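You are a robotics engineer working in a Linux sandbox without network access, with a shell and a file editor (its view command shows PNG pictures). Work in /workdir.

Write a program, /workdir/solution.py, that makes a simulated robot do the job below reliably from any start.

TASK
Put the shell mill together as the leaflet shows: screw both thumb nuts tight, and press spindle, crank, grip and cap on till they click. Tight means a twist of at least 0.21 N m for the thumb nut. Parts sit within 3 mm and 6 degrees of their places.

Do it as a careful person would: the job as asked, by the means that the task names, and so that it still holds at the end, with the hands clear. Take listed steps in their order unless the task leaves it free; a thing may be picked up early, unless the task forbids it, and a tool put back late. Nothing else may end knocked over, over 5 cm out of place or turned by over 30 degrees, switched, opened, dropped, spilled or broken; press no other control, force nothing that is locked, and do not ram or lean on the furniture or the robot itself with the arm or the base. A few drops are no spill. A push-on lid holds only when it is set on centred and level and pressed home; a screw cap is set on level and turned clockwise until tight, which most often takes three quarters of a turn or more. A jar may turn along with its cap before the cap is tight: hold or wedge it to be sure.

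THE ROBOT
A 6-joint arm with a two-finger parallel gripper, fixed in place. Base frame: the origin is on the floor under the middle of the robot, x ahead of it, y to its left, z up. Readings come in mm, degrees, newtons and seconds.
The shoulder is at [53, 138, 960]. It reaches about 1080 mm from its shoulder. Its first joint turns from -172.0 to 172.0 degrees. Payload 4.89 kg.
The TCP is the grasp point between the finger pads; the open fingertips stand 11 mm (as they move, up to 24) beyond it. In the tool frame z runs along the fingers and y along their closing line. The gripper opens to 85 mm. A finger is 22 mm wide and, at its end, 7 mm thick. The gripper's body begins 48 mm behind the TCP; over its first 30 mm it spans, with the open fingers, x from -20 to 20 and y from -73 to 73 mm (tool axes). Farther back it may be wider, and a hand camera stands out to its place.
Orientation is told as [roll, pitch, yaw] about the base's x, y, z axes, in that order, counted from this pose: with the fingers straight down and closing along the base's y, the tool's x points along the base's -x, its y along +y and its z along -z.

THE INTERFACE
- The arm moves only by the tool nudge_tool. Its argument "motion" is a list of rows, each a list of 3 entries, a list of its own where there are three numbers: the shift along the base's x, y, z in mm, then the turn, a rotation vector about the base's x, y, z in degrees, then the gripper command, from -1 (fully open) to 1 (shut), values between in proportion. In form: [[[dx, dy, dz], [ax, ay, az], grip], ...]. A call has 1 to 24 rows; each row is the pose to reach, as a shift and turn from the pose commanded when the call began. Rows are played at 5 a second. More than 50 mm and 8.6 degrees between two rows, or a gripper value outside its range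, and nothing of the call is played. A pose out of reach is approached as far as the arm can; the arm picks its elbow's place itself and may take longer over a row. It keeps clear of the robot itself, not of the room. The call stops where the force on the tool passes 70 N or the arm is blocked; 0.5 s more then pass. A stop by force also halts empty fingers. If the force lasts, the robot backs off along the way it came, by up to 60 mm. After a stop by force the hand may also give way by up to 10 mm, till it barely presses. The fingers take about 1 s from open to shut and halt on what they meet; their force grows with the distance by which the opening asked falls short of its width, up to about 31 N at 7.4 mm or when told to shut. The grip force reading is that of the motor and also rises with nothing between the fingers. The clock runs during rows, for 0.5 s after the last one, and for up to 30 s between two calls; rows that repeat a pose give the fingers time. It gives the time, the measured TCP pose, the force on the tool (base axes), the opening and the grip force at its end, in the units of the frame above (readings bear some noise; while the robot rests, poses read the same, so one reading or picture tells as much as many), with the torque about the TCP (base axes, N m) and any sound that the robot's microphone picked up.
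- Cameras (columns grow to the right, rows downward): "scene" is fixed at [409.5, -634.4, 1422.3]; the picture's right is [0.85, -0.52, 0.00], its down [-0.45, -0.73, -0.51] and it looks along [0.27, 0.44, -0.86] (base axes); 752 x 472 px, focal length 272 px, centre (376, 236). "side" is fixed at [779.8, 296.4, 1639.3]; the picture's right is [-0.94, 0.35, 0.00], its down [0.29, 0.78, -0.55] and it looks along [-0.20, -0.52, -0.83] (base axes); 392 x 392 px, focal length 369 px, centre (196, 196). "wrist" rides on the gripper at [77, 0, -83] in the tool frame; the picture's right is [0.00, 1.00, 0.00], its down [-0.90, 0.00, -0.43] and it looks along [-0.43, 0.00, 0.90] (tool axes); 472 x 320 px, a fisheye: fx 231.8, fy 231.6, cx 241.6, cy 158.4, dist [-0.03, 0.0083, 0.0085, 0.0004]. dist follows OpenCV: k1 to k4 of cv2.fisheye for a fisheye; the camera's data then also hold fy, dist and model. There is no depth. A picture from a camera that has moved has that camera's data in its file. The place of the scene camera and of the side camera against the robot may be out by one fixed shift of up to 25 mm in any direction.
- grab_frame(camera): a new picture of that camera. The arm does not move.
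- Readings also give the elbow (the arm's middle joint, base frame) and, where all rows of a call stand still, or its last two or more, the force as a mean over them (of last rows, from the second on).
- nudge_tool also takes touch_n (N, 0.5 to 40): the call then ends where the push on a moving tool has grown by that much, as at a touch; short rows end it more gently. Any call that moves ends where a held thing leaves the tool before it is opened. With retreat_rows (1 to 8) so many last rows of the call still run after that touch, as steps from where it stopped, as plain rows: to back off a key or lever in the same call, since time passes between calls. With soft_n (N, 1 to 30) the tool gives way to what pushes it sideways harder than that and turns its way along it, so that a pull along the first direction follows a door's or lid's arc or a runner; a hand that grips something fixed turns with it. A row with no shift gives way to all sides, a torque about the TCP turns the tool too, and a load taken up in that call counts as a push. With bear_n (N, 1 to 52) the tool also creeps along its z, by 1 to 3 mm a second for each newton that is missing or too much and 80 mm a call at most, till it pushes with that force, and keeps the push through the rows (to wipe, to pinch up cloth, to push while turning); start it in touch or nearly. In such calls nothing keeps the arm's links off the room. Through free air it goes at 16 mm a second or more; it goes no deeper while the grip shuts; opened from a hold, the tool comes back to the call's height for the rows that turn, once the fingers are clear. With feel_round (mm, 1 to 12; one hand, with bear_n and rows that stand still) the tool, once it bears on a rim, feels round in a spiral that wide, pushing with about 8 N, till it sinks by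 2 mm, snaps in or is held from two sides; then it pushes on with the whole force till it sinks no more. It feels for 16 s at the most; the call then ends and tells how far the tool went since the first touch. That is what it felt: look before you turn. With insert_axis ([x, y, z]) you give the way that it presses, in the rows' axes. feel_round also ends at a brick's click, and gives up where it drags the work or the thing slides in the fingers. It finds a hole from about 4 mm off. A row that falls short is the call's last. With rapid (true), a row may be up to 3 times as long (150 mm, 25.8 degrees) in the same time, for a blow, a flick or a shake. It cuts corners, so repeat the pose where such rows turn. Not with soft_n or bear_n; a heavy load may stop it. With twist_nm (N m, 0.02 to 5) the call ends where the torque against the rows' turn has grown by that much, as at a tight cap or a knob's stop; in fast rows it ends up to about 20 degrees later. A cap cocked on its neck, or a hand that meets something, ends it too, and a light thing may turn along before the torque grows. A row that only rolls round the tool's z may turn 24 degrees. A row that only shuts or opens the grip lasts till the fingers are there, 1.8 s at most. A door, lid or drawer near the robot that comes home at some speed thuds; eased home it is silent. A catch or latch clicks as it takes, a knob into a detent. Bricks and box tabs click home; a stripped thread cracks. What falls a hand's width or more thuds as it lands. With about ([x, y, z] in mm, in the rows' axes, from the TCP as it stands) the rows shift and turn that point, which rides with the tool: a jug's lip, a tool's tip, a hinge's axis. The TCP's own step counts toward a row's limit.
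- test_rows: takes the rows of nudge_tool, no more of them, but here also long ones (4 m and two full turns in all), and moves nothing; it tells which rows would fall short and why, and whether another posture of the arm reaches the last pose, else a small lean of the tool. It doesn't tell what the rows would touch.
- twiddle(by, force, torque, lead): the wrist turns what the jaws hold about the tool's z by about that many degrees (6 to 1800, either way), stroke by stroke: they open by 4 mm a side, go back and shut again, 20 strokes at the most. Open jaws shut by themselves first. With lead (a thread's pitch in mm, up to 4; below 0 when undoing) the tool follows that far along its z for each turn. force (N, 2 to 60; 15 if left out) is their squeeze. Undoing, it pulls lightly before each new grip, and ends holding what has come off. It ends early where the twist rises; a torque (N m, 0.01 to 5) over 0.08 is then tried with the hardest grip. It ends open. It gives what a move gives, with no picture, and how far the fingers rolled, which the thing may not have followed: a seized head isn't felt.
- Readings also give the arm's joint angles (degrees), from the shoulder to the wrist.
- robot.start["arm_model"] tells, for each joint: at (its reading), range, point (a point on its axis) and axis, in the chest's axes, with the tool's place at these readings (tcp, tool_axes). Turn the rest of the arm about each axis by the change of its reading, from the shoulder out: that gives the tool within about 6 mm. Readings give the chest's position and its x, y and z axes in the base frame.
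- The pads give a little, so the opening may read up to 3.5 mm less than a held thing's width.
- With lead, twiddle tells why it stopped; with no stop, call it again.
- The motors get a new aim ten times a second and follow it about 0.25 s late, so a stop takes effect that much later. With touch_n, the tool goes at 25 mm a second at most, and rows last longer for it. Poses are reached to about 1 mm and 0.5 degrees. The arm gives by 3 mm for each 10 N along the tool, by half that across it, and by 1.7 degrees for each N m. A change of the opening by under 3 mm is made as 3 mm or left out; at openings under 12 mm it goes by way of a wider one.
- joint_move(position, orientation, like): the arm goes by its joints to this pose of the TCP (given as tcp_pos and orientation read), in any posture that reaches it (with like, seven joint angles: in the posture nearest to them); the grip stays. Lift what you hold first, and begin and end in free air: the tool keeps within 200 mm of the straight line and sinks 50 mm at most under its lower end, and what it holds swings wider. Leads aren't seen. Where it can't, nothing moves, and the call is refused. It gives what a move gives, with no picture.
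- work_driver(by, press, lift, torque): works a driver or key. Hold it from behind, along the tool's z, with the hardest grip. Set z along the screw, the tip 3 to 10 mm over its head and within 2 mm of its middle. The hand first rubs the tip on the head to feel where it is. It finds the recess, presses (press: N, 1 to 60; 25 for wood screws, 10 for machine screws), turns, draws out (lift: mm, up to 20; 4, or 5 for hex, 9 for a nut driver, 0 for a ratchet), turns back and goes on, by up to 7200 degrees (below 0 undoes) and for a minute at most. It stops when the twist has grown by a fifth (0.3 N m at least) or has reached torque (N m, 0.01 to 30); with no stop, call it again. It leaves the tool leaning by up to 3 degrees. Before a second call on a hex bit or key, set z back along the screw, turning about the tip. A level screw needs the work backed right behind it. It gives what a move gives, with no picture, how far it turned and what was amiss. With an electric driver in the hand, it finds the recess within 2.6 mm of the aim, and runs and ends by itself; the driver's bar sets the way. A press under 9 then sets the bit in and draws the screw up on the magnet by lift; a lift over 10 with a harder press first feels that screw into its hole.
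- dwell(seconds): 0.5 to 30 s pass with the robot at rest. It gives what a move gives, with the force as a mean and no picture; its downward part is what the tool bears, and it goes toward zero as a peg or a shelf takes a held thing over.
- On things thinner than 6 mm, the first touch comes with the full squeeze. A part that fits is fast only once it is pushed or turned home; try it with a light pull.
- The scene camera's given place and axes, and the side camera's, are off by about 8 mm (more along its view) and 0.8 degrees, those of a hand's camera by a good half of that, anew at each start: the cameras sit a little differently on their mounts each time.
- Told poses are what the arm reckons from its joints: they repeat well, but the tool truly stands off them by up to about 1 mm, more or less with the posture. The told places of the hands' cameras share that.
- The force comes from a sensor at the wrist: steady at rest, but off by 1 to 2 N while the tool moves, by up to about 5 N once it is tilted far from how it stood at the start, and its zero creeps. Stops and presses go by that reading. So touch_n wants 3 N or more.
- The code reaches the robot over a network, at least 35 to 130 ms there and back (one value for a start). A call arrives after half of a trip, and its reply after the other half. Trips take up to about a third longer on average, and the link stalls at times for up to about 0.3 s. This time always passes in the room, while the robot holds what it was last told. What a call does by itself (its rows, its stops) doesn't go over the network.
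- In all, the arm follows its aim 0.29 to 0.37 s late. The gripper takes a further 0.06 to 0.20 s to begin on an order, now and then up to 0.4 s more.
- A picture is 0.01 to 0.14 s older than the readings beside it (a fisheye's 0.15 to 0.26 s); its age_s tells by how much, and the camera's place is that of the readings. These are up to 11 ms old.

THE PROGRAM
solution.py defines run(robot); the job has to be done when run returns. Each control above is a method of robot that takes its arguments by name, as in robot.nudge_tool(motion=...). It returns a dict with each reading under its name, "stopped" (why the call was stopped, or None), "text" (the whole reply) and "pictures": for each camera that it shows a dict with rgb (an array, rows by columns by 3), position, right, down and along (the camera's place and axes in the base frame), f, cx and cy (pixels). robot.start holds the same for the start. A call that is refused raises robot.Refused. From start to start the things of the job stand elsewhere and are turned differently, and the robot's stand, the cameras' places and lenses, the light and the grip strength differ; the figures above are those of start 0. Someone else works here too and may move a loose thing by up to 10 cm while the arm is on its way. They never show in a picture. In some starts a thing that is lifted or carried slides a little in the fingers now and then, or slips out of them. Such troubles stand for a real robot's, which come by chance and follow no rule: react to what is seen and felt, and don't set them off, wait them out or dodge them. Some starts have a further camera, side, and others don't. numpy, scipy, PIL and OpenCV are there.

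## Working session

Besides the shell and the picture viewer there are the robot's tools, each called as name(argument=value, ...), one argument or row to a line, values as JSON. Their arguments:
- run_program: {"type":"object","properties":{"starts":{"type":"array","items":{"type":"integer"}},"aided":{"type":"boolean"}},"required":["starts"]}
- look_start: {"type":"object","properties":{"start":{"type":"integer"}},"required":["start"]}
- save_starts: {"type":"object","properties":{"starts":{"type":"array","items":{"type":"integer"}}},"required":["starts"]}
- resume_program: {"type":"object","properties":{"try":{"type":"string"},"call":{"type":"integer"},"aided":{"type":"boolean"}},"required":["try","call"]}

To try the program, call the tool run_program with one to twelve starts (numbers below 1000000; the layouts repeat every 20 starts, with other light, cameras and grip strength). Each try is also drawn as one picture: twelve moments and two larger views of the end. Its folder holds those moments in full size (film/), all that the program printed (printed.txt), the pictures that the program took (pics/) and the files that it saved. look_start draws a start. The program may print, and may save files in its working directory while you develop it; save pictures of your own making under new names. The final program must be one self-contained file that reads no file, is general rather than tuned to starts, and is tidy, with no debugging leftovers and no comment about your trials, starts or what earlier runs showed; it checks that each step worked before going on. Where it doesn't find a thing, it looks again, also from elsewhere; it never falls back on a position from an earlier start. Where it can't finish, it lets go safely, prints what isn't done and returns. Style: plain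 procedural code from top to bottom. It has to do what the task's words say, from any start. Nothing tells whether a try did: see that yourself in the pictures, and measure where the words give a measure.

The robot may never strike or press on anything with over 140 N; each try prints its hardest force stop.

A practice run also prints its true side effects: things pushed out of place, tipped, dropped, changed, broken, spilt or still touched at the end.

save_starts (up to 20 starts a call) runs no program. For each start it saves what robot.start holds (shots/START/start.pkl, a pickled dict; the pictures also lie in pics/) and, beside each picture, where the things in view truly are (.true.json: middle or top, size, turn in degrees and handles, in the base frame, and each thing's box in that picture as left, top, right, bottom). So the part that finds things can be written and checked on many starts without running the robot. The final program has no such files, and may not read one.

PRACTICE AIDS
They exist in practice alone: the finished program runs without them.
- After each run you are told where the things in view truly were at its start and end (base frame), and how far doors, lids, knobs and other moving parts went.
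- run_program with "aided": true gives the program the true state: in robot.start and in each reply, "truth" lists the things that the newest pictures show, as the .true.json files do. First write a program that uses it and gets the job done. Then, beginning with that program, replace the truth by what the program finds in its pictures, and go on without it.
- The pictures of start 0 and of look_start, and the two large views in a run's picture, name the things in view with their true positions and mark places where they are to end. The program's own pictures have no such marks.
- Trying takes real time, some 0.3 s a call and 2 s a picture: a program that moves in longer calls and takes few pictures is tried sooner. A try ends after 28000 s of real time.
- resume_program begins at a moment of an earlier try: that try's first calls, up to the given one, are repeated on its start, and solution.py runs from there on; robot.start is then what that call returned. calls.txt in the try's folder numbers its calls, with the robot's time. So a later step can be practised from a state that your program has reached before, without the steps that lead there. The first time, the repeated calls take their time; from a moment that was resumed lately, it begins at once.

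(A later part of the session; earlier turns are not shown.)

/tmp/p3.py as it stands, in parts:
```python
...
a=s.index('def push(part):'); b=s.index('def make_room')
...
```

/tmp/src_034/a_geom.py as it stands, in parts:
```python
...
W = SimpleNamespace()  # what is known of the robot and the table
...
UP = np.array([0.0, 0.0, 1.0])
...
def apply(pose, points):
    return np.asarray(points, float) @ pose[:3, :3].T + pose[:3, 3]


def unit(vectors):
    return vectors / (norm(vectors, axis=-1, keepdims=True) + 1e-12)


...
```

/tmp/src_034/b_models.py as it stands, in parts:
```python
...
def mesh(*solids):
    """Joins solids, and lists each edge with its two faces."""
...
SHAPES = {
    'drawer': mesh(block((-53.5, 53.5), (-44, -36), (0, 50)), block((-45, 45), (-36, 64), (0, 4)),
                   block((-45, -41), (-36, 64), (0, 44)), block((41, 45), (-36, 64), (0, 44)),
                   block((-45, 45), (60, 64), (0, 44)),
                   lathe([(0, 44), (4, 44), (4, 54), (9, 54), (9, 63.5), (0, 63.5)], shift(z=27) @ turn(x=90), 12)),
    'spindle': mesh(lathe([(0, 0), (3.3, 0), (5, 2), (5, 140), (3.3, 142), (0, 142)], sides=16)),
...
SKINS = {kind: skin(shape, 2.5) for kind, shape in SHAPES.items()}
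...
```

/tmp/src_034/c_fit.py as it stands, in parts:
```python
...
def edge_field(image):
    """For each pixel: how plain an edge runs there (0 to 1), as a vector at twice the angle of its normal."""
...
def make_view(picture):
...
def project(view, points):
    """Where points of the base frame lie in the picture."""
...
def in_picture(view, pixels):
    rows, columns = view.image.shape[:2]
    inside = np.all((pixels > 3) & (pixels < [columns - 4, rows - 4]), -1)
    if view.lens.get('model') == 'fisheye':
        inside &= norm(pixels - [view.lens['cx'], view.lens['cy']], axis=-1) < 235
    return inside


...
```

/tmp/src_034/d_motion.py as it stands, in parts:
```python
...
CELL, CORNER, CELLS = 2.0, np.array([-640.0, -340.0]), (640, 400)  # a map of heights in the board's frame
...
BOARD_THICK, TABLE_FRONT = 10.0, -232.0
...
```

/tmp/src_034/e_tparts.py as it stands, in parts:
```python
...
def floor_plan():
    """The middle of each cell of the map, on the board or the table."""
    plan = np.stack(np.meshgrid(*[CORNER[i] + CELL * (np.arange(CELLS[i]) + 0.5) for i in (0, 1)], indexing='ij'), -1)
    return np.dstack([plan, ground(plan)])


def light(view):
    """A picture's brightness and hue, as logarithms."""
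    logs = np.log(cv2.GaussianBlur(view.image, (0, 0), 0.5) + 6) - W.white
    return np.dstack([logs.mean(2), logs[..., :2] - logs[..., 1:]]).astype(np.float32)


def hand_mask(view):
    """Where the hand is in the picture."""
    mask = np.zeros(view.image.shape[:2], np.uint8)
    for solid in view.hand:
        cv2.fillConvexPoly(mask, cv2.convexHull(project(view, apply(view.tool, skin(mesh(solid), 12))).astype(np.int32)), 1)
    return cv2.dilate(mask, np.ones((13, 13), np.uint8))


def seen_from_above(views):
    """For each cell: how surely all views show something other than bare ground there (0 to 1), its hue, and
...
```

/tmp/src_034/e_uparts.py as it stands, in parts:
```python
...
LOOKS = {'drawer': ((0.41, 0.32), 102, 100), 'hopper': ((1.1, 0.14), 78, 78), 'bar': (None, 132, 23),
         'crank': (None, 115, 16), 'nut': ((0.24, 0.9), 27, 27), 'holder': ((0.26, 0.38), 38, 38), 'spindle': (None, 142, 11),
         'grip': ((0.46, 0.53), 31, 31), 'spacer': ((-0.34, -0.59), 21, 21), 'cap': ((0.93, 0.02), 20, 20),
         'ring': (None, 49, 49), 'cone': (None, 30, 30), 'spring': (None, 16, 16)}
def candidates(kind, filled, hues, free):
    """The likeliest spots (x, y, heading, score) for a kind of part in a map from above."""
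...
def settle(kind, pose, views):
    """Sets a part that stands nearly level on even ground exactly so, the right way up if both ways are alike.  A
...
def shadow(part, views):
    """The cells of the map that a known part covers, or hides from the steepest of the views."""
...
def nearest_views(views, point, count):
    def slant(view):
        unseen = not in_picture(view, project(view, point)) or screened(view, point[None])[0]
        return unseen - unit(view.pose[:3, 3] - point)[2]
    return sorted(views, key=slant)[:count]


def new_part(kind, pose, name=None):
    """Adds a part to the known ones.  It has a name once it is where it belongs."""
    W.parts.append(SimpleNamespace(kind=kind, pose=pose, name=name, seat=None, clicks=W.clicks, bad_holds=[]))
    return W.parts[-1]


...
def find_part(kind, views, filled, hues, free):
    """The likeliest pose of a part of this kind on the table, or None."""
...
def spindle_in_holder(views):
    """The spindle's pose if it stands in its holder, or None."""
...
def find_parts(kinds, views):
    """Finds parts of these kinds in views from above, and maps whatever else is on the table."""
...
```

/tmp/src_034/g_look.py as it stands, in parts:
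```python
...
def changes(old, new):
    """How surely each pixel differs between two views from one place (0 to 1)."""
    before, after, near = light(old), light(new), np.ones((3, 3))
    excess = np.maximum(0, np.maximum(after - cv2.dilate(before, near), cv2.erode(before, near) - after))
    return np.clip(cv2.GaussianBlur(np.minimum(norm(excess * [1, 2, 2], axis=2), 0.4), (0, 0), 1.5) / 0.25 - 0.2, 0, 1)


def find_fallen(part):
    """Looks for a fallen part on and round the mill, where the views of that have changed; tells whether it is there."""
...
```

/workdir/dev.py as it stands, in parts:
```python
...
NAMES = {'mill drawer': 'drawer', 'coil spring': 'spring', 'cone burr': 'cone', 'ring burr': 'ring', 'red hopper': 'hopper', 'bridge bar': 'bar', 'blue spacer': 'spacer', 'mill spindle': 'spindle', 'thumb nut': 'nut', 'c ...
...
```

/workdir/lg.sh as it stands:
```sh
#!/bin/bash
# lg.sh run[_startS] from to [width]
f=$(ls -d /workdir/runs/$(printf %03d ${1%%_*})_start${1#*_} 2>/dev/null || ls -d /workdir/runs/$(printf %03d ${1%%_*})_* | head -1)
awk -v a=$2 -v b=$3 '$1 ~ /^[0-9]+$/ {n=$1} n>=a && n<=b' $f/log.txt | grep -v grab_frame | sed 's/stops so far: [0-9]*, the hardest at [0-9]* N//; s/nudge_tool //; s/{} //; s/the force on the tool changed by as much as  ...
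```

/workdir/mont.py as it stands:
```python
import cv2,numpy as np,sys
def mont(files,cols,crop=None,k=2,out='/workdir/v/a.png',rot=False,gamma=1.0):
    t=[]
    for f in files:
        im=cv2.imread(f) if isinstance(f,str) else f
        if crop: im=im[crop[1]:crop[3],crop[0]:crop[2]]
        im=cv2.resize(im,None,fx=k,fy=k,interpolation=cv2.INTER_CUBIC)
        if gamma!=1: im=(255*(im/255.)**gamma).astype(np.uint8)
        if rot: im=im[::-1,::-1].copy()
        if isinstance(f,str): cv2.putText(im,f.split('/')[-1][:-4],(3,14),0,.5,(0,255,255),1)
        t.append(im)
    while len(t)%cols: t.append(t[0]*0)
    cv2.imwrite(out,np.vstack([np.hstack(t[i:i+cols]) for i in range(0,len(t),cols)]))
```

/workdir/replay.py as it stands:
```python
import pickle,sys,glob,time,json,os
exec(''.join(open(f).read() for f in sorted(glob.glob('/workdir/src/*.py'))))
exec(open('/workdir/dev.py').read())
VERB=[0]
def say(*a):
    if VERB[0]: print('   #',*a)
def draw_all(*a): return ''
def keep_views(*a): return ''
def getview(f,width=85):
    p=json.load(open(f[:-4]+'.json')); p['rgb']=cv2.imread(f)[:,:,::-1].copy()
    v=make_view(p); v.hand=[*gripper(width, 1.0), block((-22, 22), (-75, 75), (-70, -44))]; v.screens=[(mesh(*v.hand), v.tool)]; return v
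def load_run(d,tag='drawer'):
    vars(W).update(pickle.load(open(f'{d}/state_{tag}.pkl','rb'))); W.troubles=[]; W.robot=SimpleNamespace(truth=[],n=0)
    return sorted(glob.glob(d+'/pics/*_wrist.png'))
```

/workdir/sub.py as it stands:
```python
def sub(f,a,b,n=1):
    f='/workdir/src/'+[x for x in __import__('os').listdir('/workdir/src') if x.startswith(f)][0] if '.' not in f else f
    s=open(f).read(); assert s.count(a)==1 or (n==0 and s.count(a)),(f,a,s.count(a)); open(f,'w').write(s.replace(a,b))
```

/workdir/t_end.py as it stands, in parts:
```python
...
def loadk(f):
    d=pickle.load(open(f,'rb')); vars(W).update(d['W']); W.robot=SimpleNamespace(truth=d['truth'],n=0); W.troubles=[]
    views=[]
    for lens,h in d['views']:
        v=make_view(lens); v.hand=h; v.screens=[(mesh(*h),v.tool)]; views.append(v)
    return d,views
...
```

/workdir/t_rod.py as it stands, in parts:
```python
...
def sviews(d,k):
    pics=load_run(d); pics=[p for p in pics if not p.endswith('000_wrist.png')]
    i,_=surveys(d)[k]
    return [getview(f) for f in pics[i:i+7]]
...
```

View /workdir/v/a.png

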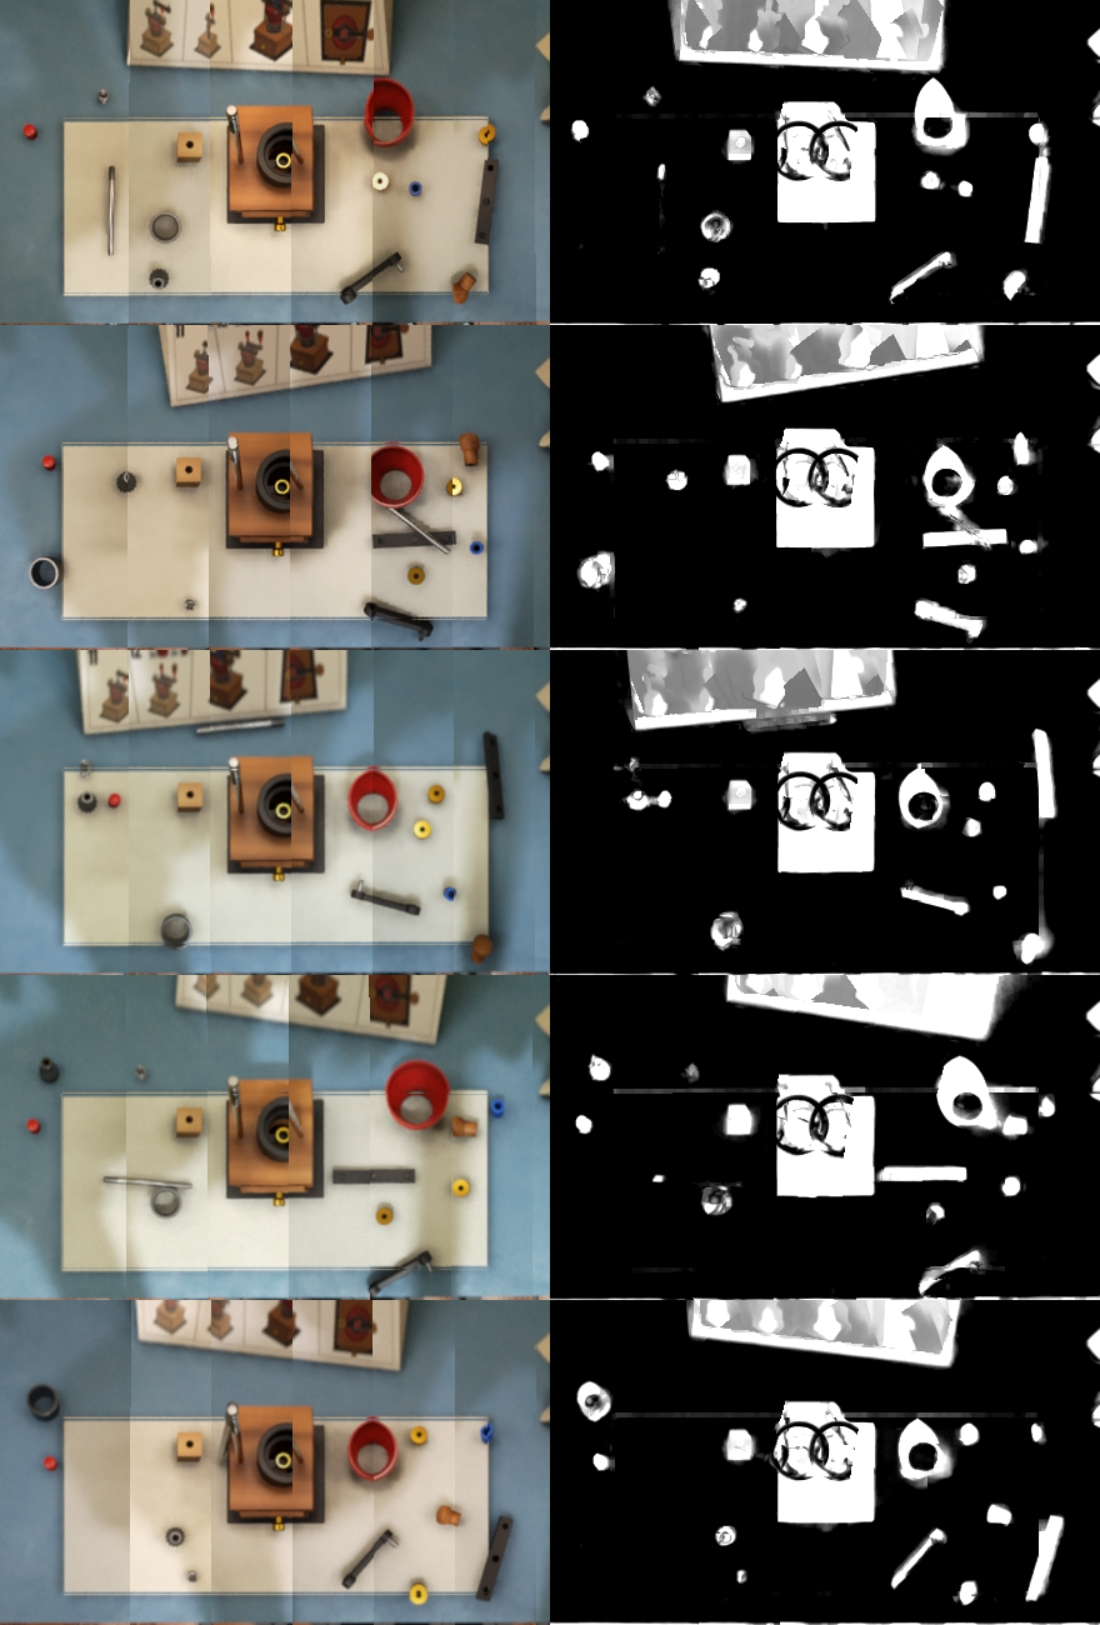

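```bash
cd /workdir; cat > t_fall.py <<'EOF'
exec(open('t_end.py').read().split("if __name__")[0])
def mk(l):
    out=[]
    for lens,h in l:
        v=make_view(lens); v.hand=h; v.screens=[(mesh(*h),v.tool)]; out.append(v)
    return out
def case(f):
    global mill_views
    d,views=loadk(f); W.before=mk(d['before']); part=d['part']
    part=next((p for p in W.parts if p.kind==part.kind and np.allclose(p.pose,part.pose)),part)
    mill_views=lambda: views
    ts=[t for t in d['truth'] if NAMES.get(t['name'])==part.kind]
    return part,views,ts
if __name__=='__main__':
  files=[]
  for dd in sorted(glob.glob('runs/03[124]_*')):
    seen={}
    for f in sorted(glob.glob(dd+'/k*_fallen_*.pkl')):
        k=f.split('_')[-1]; seen[k]=seen.get(k,0)+1
        if seen[k]<=(2 if 'spindle' in k else 1) and (sys.argv[1]=='all' or sys.argv[1] in k): files.append(f)
  for f in files[int(sys.argv[2])::2]:
    part,views,ts=case(f)
    if not ts: continue
    locs=[apply(inv(W.mill),t['centre']) for t in ts]; i=np.argmin([np.abs(l[:2]).max() for l in locs]) if part.kind!='nut' else np.argmax([np.abs(np.abs(l[0])-52)*(np.abs(l[:2]).max()<130) for l in locs])
    near=np.abs(locs[i][:2]).max()<130
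    t0=time.time(); ok=find_fallen(part); err=min(norm(t['centre']-apply(part.pose,SHAPES[part.kind].middle)) for t in ts)
    res='GOOD' if ok and err<12 else 'WRONG' if ok else 'MISS' if near else 'none'
    print(res,f[5:],np.round(locs[i]),ts[i]['tilt'],round(err) if ok else '',round(time.time()-t0),flush=True)
EOF
cat > two.sh <<'EOF'
#!/bin/bash
export OMP_NUM_THREADS=1 OPENBLAS_NUM_THREADS=1
python3 "$@" 0 > /tmp/a.txt 2>&1 & python3 "$@" 1 > /tmp/b.txt 2>&1; wait; cat /tmp/a.txt /tmp/b.txt | sed 's/  */ /g'
EOF
chmod +x two.sh; time ./two.sh t_fall.py all | sort > /tmp/fall0.txt; cut -d' ' -f1 /tmp/fall0.txt | uniq -c; grep -v -e ^none /tmp/fall0.txt
```

```text
     19 GOOD
      1 MISS
     10 WRONG
     16 none
GOOD 032_start80/k270_fallen_spindle.pkl [ 3. 14. 83.] 162 3 3
GOOD 032_start83/k190_fallen_spindle.pkl [-123. -27. 4.] 90 2 3
GOOD 032_start83/k622_fallen_bar.pkl [125. -48. 4.] 180 2 5
GOOD 032_start83/k709_fallen_nut.pkl [-51. -1. 173.] 0 2 3
GOOD 032_start84/k115_fallen_spindle.pkl [-153. -8. 5.] 90 4 3
GOOD 032_start85/k098_fallen_spindle.pkl [ 102. -100. 13.] 83 6 4
GOOD 032_start86/k098_fallen_spindle.pkl [ 109. -109. 5.] 90 2 4
GOOD 032_start89/k383_fallen_bar.pkl [ 84. -97. 5.] 180 1 5
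GOOD 032_start89/k428_fallen_nut.pkl [146. -96. 7.] 180 2 4
GOOD 032_start89/k523_fallen_spacer.pkl [154. 4. 9.] 90 7 4
GOOD 032_start90/k100_fallen_spindle.pkl [-27. 8. 175.] 0 0 3
GOOD 032_start95/k128_fallen_spindle.pkl [ 10. -33. 128.] 32 1 2
GOOD 032_start99/k082_fallen_spindle.pkl [-106. 100. 2.] 97 0 2
GOOD 034_start100/k142_fallen_spindle.pkl [-72. 25. 69.] 14 6 3
GOOD 034_start102/k098_fallen_spindle.pkl [103. -22. 49.] 130 3 4
GOOD 034_start103/k098_fallen_spindle.pkl [-135. -14. 5.] 90 2 2
GOOD 034_start104/k119_fallen_spindle.pkl [-91. 24. 71.] 0 1 3
GOOD 034_start109/k082_fallen_spindle.pkl [-54. 17. 145.] 0 2 4
GOOD 034_start110/k098_fallen_spindle.pkl [-167. -15. 5.] 90 3 3
MISS 034_start100/k098_fallen_spindle.pkl [-72. 25. 69.] 14 2
WRONG 032_start80/k100_fallen_spindle.pkl [-163. -10. 5.] 90 37 3
WRONG 032_start83/k098_fallen_spindle.pkl [-159. -166. 4.] 90 55 3
WRONG 032_start83/k573_fallen_hopper.pkl [ 60. -5. 109.] 45 47 6
WRONG 032_start85/k204_fallen_spindle.pkl [207. -21. 5.] 90 87 4
WRONG 032_start89/k227_fallen_cone.pkl [ -81. -181. 14.] 0 211 3
WRONG 034_start101/k098_fallen_spindle.pkl [-191. -68. 4.] 90 40 2
WRONG 034_start103/k133_fallen_spindle.pkl [-168. -62. 5.] 90 31 4
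WRONG 034_start105/k098_fallen_spindle.pkl [186. -87. 15.] 90 30 4
WRONG 034_start108/k167_fallen_spindle.pkl [-204. -53. 4.] 90 279 3
WRONG 034_start111/k098_fallen_spindle.pkl [-194. -65. 5.] 90 38 3
real	1m23.664s
user	2m38.200s
sys	0m0.333s
```

```bash
cd /workdir; PYTHONPATH=. python3 - <<'EOF'
from sub import sub
sub('g_', '''    points, heights = W.random.choice(SKINS[kind], 60),''', '''    for view, layer in zip(views, layers):  # edges that were there before are not the part's
        fresh = cv2.GaussianBlur(cv2.dilate(layer, np.ones((9, 9))), (0, 0), 2)[..., None]
        view.image = fresh * view.image + (1 - fresh) * cv2.GaussianBlur(view.image, (0, 0), 5)
        view.edges = edge_field(view.image)
    points, heights = W.random.choice(SKINS[kind], 60),''')
sub('e_u', '''# How each kind looks from above''', '''def streaks(views):
    """For each cell: how sharply the shade varies there (0 to 1).  Bright steel shows so, even on the white board."""
    plan, sharpest, steepest = floor_plan(), np.zeros(CELLS, np.float32), np.zeros(CELLS)
    points = apply(W.site, plan + 5 * UP)
    for view in views:
        pixels = project(view, points)
        flat = cv2.remap(np.dstack([light(view), hand_mask(view)]), pixels.astype(np.float32), None, cv2.INTER_LINEAR)
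        steep = unit(view.pose[:3, 3] - points)[..., 2] * in_picture(view, pixels) * (flat[..., 3] == 0)
        spread = cv2.morphologyEx(flat[..., 0].copy(), cv2.MORPH_GRADIENT, np.ones((3, 3)))
        sharpest[steep > steepest] = np.clip(spread / 0.3 - 0.3, 0, 1)[steep > steepest]
        steepest = np.maximum(steep, steepest)
    return sharpest * (cv2.morphologyEx(plan[..., 2].copy(), cv2.MORPH_GRADIENT, np.ones((7, 7))) == 0)


# How each kind looks from above''')
sub('e_u', '''    for part in W.parts:
        filled[shadow(part, views)] = 0
    for kind in sorted(kinds, key=list(LOOKS).index):
        pose = spindle_in_holder(views) if kind == 'spindle' else None
        pose = find_part(kind, views, filled, hues, free) if pose is None else pose
        if pose is not None:
            pose = settle(kind, pose, nearest_views(views, pose[:3, 3], 3))
            filled[shadow(new_part(kind, pose, 'holder' if kind == 'holder' else None), views)] = 0
    other = cv2.morphologyEx(((filled > 0.5) & table).astype(np.uint8), cv2.MORPH_OPEN, np.ones((17, 17)))
    other = cv2.dilate(other, np.ones((31, 31))) & (filled > 0.5) & table
''', '''    unknown = ~np.any([shadow(part, views) for part in W.parts], 0)
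    for kind in sorted(kinds, key=list(LOOKS).index):
        pose = spindle_in_holder(views) if kind == 'spindle' else None
        if pose is None:
            signs = streaks(views) * table if kind == 'spindle' else filled
            pose = find_part(kind, views, signs * unknown, hues, free)
        if pose is not None:
            pose = settle(kind, pose, nearest_views(views, pose[:3, 3], 3))
            unknown &= ~shadow(new_part(kind, pose, 'holder' if kind == 'holder' else None), views)
    unknown &= (filled > 0.5) & table
    other = cv2.morphologyEx(unknown.astype(np.uint8), cv2.MORPH_OPEN, np.ones((17, 17)))
    other = cv2.dilate(other, np.ones((31, 31))) & unknown
''')
EOF
cat > t_rod2.py <<'EOF'
exec(open('t_rod.py').read().split("if __name__")[0])
ims=[]
for d,k in [(f'runs/034_start{s}',1) for s in (102,106,107,108,100)]+[('runs/032_start83',1),('runs/032_start85',1)]:
    views=sviews(d,k); W.parts=[p for p in W.parts if p.kind!='spindle']
    VERB[0]=1; find_parts(['spindle'],views); VERB[0]=0
    p=W.parts.pop(); print(d,np.round(apply(inv(W.site)@p.pose,(0,0,71))))
    unknown = ~np.any([shadow(part, views) for part in W.parts], 0)
    filled,hues,seen=seen_from_above(views); table=(W.fixed <= 0) & (floor_plan()[..., 1] > TABLE_FRONT)
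    free = cv2.erode((table & seen).astype(np.uint8), np.ones((9, 9))) > 0
    s=streaks(views)*table; print(np.round(candidates('spindle',s*unknown,hues,free),2).tolist())
    ims.append(np.rot90(np.dstack([s*unknown,s,s])[100:540,50:310]*255).astype(np.uint8))
from mont import mont
mont([np.ascontiguousarray(i) for i in ims],2,k=1.25)
EOF
python3 t_rod2.py;  ./two.sh t_fall.py all | sort > /tmp/fall1.txt; cut -d' ' -f1 /tmp/fall1.txt | uniq -c; grep -v -e ^none -e ^GOOD /tmp/fall1.txt
```

```text
   # found spindle [-263.1 -127.7    5.1] ax [ 0.9 89.1] tilt 89.9 yaw 179.1 83
runs/034_start102 [-262.  -57.    5.]
[[-261.0, -57.0, 90.0, 0.76], [-197.0, 171.0, 0.0, 0.37], [569.0, 145.0, 60.0, 0.36], [437.0, 225.0, 45.0, 0.33]]
   # found spindle [421.8  80.9  -8.6] ax [35.7 54.2] tilt 90.7 yaw -155.2 3
runs/034_start106 [463. 139. -10.]
[[251.0, 313.0, 90.0, 0.42], [567.0, 143.0, 60.0, 0.4], [461.0, 251.0, 50.0, 0.34], [455.0, 139.0, 60.0, 0.32]]
   # found spindle [ 16.2 156.5  -4.9] ax [-80.1  -8.8] tilt 85.6 yaw 115.4 28
runs/034_start107 [-54. 146.   0.]
[[-55.0, 159.0, 5.0, 0.51], [567.0, 161.0, 75.0, 0.37], [119.0, 325.0, 90.0, 0.36], [467.0, 165.0, 145.0, 0.29]]
   # found spindle [-133.5  -54.9    0.6] ax [-85.9   4. ] tilt 89.0 yaw -95.4 15
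runs/034_start108 [-204.  -50.    2.]
[[-203.0, -51.0, 175.0, 0.57], [567.0, 161.0, 75.0, 0.33], [463.0, 125.0, 110.0, 0.29], [461.0, 257.0, 50.0, 0.24]]
   # found spindle [ 79.2 177.2  -6.6] ax [-84.9   4.4] tilt 87.5 yaw 96.2 18
runs/034_start100 [  9. 183.  -4.]
[[573.0, 151.0, 65.0, 0.4], [109.0, 173.0, 175.0, 0.37], [-229.0, 317.0, 90.0, 0.36], [5.0, 185.0, 175.0, 0.32]]
   # found spindle [-228.3 -179.9    5.5] ax [76.6 13.4] tilt 90.5 yaw 109.5 42
runs/032_start83 [-159. -163.    5.]
[[125.0, 157.0, 175.0, 0.42], [-169.0, -171.0, 10.0, 0.39], [571.0, 147.0, 60.0, 0.36], [-53.0, 179.0, 175.0, 0.32]]
   # found spindle [ -44.2 -113.5    3.8] ax [ 67.9 -22.1] tilt 89.4 yaw 65.0 48
runs/032_start85 [  22. -140.    5.]
[[-233.0, -83.0, 90.0, 0.59], [19.0, -139.0, 160.0, 0.59], [353.0, -157.0, 95.0, 0.43], [461.0, 247.0, 50.0, 0.33]]
     19 GOOD
      1 MISS
     10 WRONG
     16 none
MISS 034_start100/k098_fallen_spindle.pkl [-72. 25. 69.] 14 3
WRONG 032_start80/k100_fallen_spindle.pkl [-163. -10. 5.] 90 38 3
WRONG 032_start83/k573_fallen_hopper.pkl [ 60. -5. 109.] 45 47 4
WRONG 032_start85/k098_fallen_spindle.pkl [ 102. -100. 13.] 83 45 3
WRONG 032_start89/k227_fallen_cone.pkl [ -81. -181. 14.] 0 211 3
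WRONG 034_start101/k098_fallen_spindle.pkl [-191. -68. 4.] 90 40 3
WRONG 034_start105/k098_fallen_spindle.pkl [186. -87. 15.] 90 32 3
WRONG 034_start107/k082_fallen_spindle.pkl [-57. 156. -5.] 90 50 3
WRONG 034_start107/k153_fallen_spindle.pkl [-57. 157. -5.] 90 51 3
WRONG 034_start108/k167_fallen_spindle.pkl [-204. -53. 4.] 90 279 4
WRONG 034_start111/k098_fallen_spindle.pkl [-194. -65. 5.] 90 23 4
```

View /workdir/v/a.png

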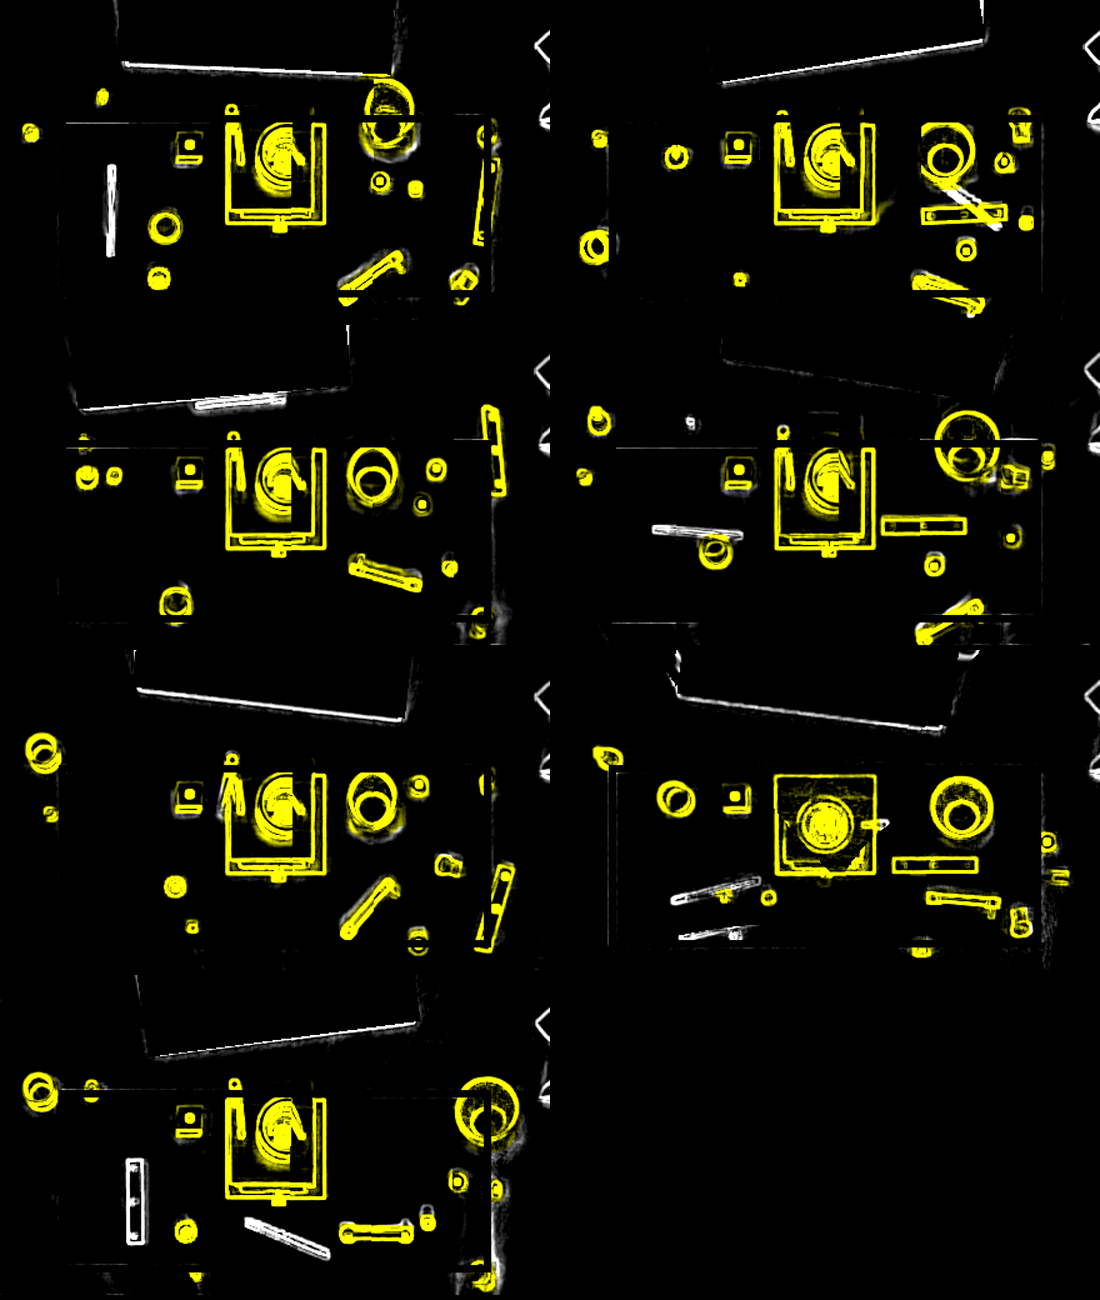

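```bash
cd /workdir; PYTHONPATH=. python3 - <<'EOF'
from sub import sub
sub('e_u', '''    return sharpest * (cv2.morphologyEx(plan[..., 2].copy(), cv2.MORPH_GRADIENT, np.ones((7, 7))) == 0)
''', '''    joined = cv2.morphologyEx(sharpest, cv2.MORPH_CLOSE, np.ones((3, 3)))
    return cv2.morphologyEx(joined, cv2.MORPH_OPEN, cv2.getStructuringElement(cv2.MORPH_ELLIPSE, (5, 5)))  # no lone edges
''')
EOF
python3 t_rod2.py
```

```text
   # found spindle [-263.1 -127.7    5. ] ax [ 0.9 89. ] tilt 89.8 yaw 179.1 82
runs/034_start102 [-262.  -57.    5.]
[[-261.0, -55.0, 90.0, 0.74], [-157.0, 89.0, 0.0, 0.71], [283.0, 91.0, 0.0, 0.7], [211.0, -189.0, 0.0, 0.6]]
   # found spindle [121.6  81.3   6.1] ax [87.3 -1.5] tilt 87.7 yaw 82.9 16
runs/034_start106 [192.  79.   8.]
[[-159.0, 89.0, 0.0, 0.78], [-269.0, 89.0, 0.0, 0.77], [569.0, 145.0, 60.0, 0.45], [177.0, 89.0, 0.0, 0.37]]
   # found spindle [ 16.2 156.5  -4.9] ax [-80.   -8.9] tilt 85.6 yaw -121.8 31
runs/034_start107 [-54. 145.   0.]
[[259.0, 91.0, 0.0, 0.65], [-159.0, 89.0, 0.0, 0.64], [-57.0, 159.0, 5.0, 0.61], [237.0, -189.0, 0.0, 0.45]]
   # found spindle [-276.1  -45.5    1.6] ax [86.4 -3.6] tilt 90.0 yaw -93.6 20
runs/034_start108 [-205.  -50.    2.]
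[[-169.0, 89.0, 0.0, 0.67], [-271.0, 89.0, 0.0, 0.57], [-205.0, -51.0, 175.0, 0.56], [565.0, 147.0, 65.0, 0.35]]
   # found spindle [-220.4   80.7    5.5] ax [85.3 -2.3] tilt 85.9 yaw -78.3 17
runs/034_start100 [-150.   78.   10.]
[[-271.0, 89.0, 0.0, 0.5], [-153.0, 89.0, 0.0, 0.49], [269.0, 91.0, 0.0, 0.46], [575.0, 157.0, 65.0, 0.43]]
   # found spindle [187.6  82.8   2.4] ax [89.7  0.3] tilt 90.2 yaw 91.2 24
runs/032_start83 [259.  83.   2.]
[[271.0, 91.0, 0.0, 0.66], [-341.0, 15.0, 90.0, 0.53], [-341.0, -123.0, 90.0, 0.53], [171.0, 91.0, 0.0, 0.46]]
   # found spindle [ -44.2 -113.5    3.8] ax [ 67.9 -22.1] tilt 89.4 yaw 65.0 53
runs/032_start85 [  22. -140.    5.]
[[215.0, 89.0, 0.0, 0.89], [-157.0, 91.0, 0.0, 0.89], [19.0, -139.0, 160.0, 0.72], [-257.0, 91.0, 0.0, 0.58]]
```

View /workdir/v/a.png

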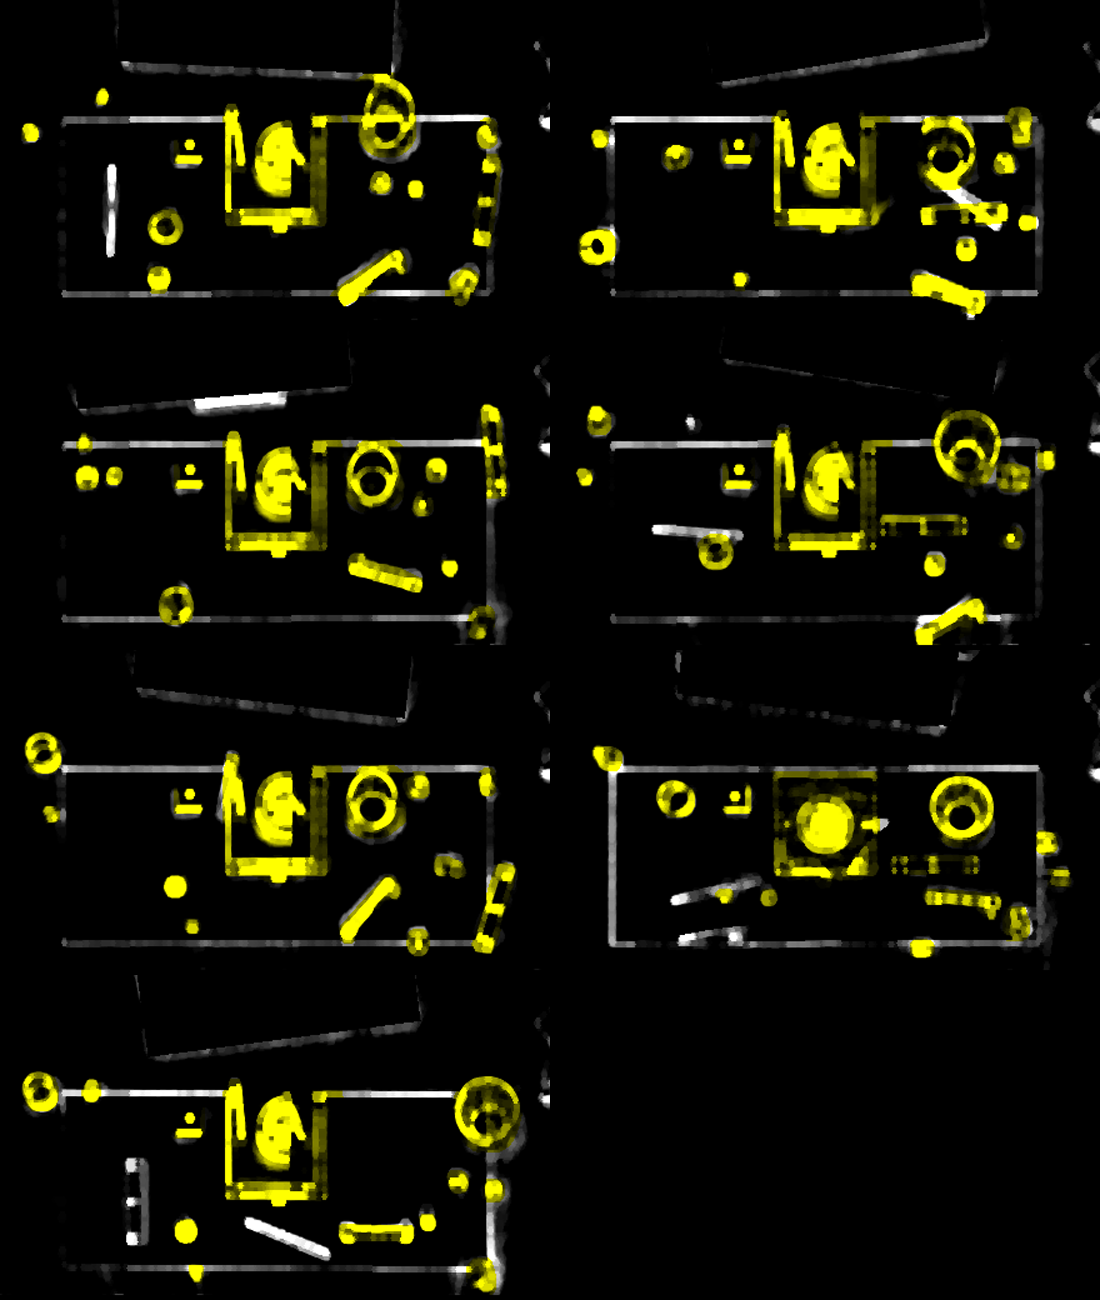

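```bash
cd /workdir; PYTHONPATH=. python3 - <<'EOF'
from sub import sub
sub('e_u', '''    return cv2.morphologyEx(joined, cv2.MORPH_OPEN, cv2.getStructuringElement(cv2.MORPH_ELLIPSE, (5, 5)))  # no lone edges
''', '''    bands = cv2.morphologyEx(joined, cv2.MORPH_OPEN, cv2.getStructuringElement(cv2.MORPH_ELLIPSE, (5, 5)))
    board_edge = cv2.morphologyEx(plan[..., 2].copy(), cv2.MORPH_GRADIENT, np.ones((7, 7))) > 0
    return bands * np.where(board_edge, 0.2, 1)
''')
EOF
python3 t_rod2.py; ./lg.sh 34_100 96 100; python3 - <<'EOF'
exec(open('/workdir/t_fall.py').read().split("if __name__")[0])
part,views,ts=case('runs/034_start100/k098_fallen_spindle.pkl')
ims=[]
for o,n in zip(W.before,views):
    ims+=[n.image[:,:,::-1].astype(np.uint8),np.dstack([changes(o,n)*255]*3).astype(np.uint8)]
from mont import mont
mont(ims,2,k=1.3)
EOF
```

```text
   # found spindle [-263.1 -127.7    5. ] ax [ 0.9 89. ] tilt 89.8 yaw 179.1 82
runs/034_start102 [-262.  -57.    5.]
[[-261.0, -55.0, 90.0, 0.74], [569.0, 145.0, 60.0, 0.41], [479.0, 79.0, 175.0, 0.28], [-267.0, -153.0, 85.0, 0.26]]
   # found spindle [158.2 196.4  -7.4] ax [-75.  -13.8] tilt 84.2 yaw -93.9 14
runs/034_start106 [ 90. 179.  -0.]
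[[569.0, 145.0, 60.0, 0.45], [203.0, -31.0, 165.0, 0.28], [483.0, 75.0, 175.0, 0.25], [97.0, 183.0, 10.0, 0.2]]
   # found spindle [ 16.2 156.5  -4.9] ax [-80.   -8.9] tilt 85.6 yaw -121.8 31
runs/034_start107 [-54. 145.   0.]
[[-57.0, 159.0, 5.0, 0.61], [569.0, 145.0, 60.0, 0.39], [479.0, 79.0, 175.0, 0.27], [567.0, 243.0, 120.0, 0.21]]
   # found spindle [-276.1  -45.5    1.6] ax [86.4 -3.6] tilt 90.0 yaw -93.6 20
runs/034_start108 [-205.  -50.    2.]
[[-205.0, -51.0, 175.0, 0.56], [565.0, 147.0, 65.0, 0.35], [455.0, 137.0, 70.0, 0.25], [193.0, -175.0, 30.0, 0.2]]
   # found spindle [  99.8 -168.8    9.5] ax [41.6 48.3] tilt 87.7 yaw 129.7 4
runs/034_start100 [ 147. -116.   12.]
[[575.0, 157.0, 65.0, 0.43], [485.0, 77.0, 175.0, 0.28], [139.0, -119.0, 45.0, 0.17], [457.0, 171.0, 140.0, 0.17]]
   # found spindle [583.2 189.  -12. ] ax [-35.1 -54.9] tilt 89.9 yaw -38.4 3
runs/032_start83 [542. 131. -12.]
[[571.0, 147.0, 60.0, 0.4], [-179.0, -105.0, 15.0, 0.38], [485.0, 77.0, 175.0, 0.28], [87.0, 387.0, 95.0, 0.26]]
   # found spindle [ -44.2 -113.5    3.8] ax [ 67.9 -22.1] tilt 89.4 yaw 65.0 53
runs/032_start85 [  22. -140.    5.]
[[19.0, -139.0, 160.0, 0.72], [353.0, -157.0, 95.0, 0.39], [567.0, 141.0, 60.0, 0.37], [-231.0, -83.0, 90.0, 0.3]]
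97 10 t 211.2 p [ 0.4 36.2 279.1] F [ 0.6 -0.8 0.1] T [-0.02, -0.1, -0.03] w 85.2 0.0 
 # fallen odds spindle 62.773351502519326 
 # fallen spindle [-22.7 52.8 44.1] ax [-82.1 4.6] tilt 96.4 yaw 83.5 0.61 [0.09] TRUTH-off [ 22.4 -32.9 33.2] tilt 14 
99 19 t 219.1 p [403.2 -74.8 227.1] F [-0.3 -0.3 -0. ] T [-0.06, 0.01, 0.0] w 85.2 0.0 Traceback (most recent call last):
  File "<stdin>", line 1, in <module>
  File "<string>", line 1
    exec(open('t_end.py').read().split("
                                       ^
SyntaxError: unterminated string literal (detected at line 1)
```

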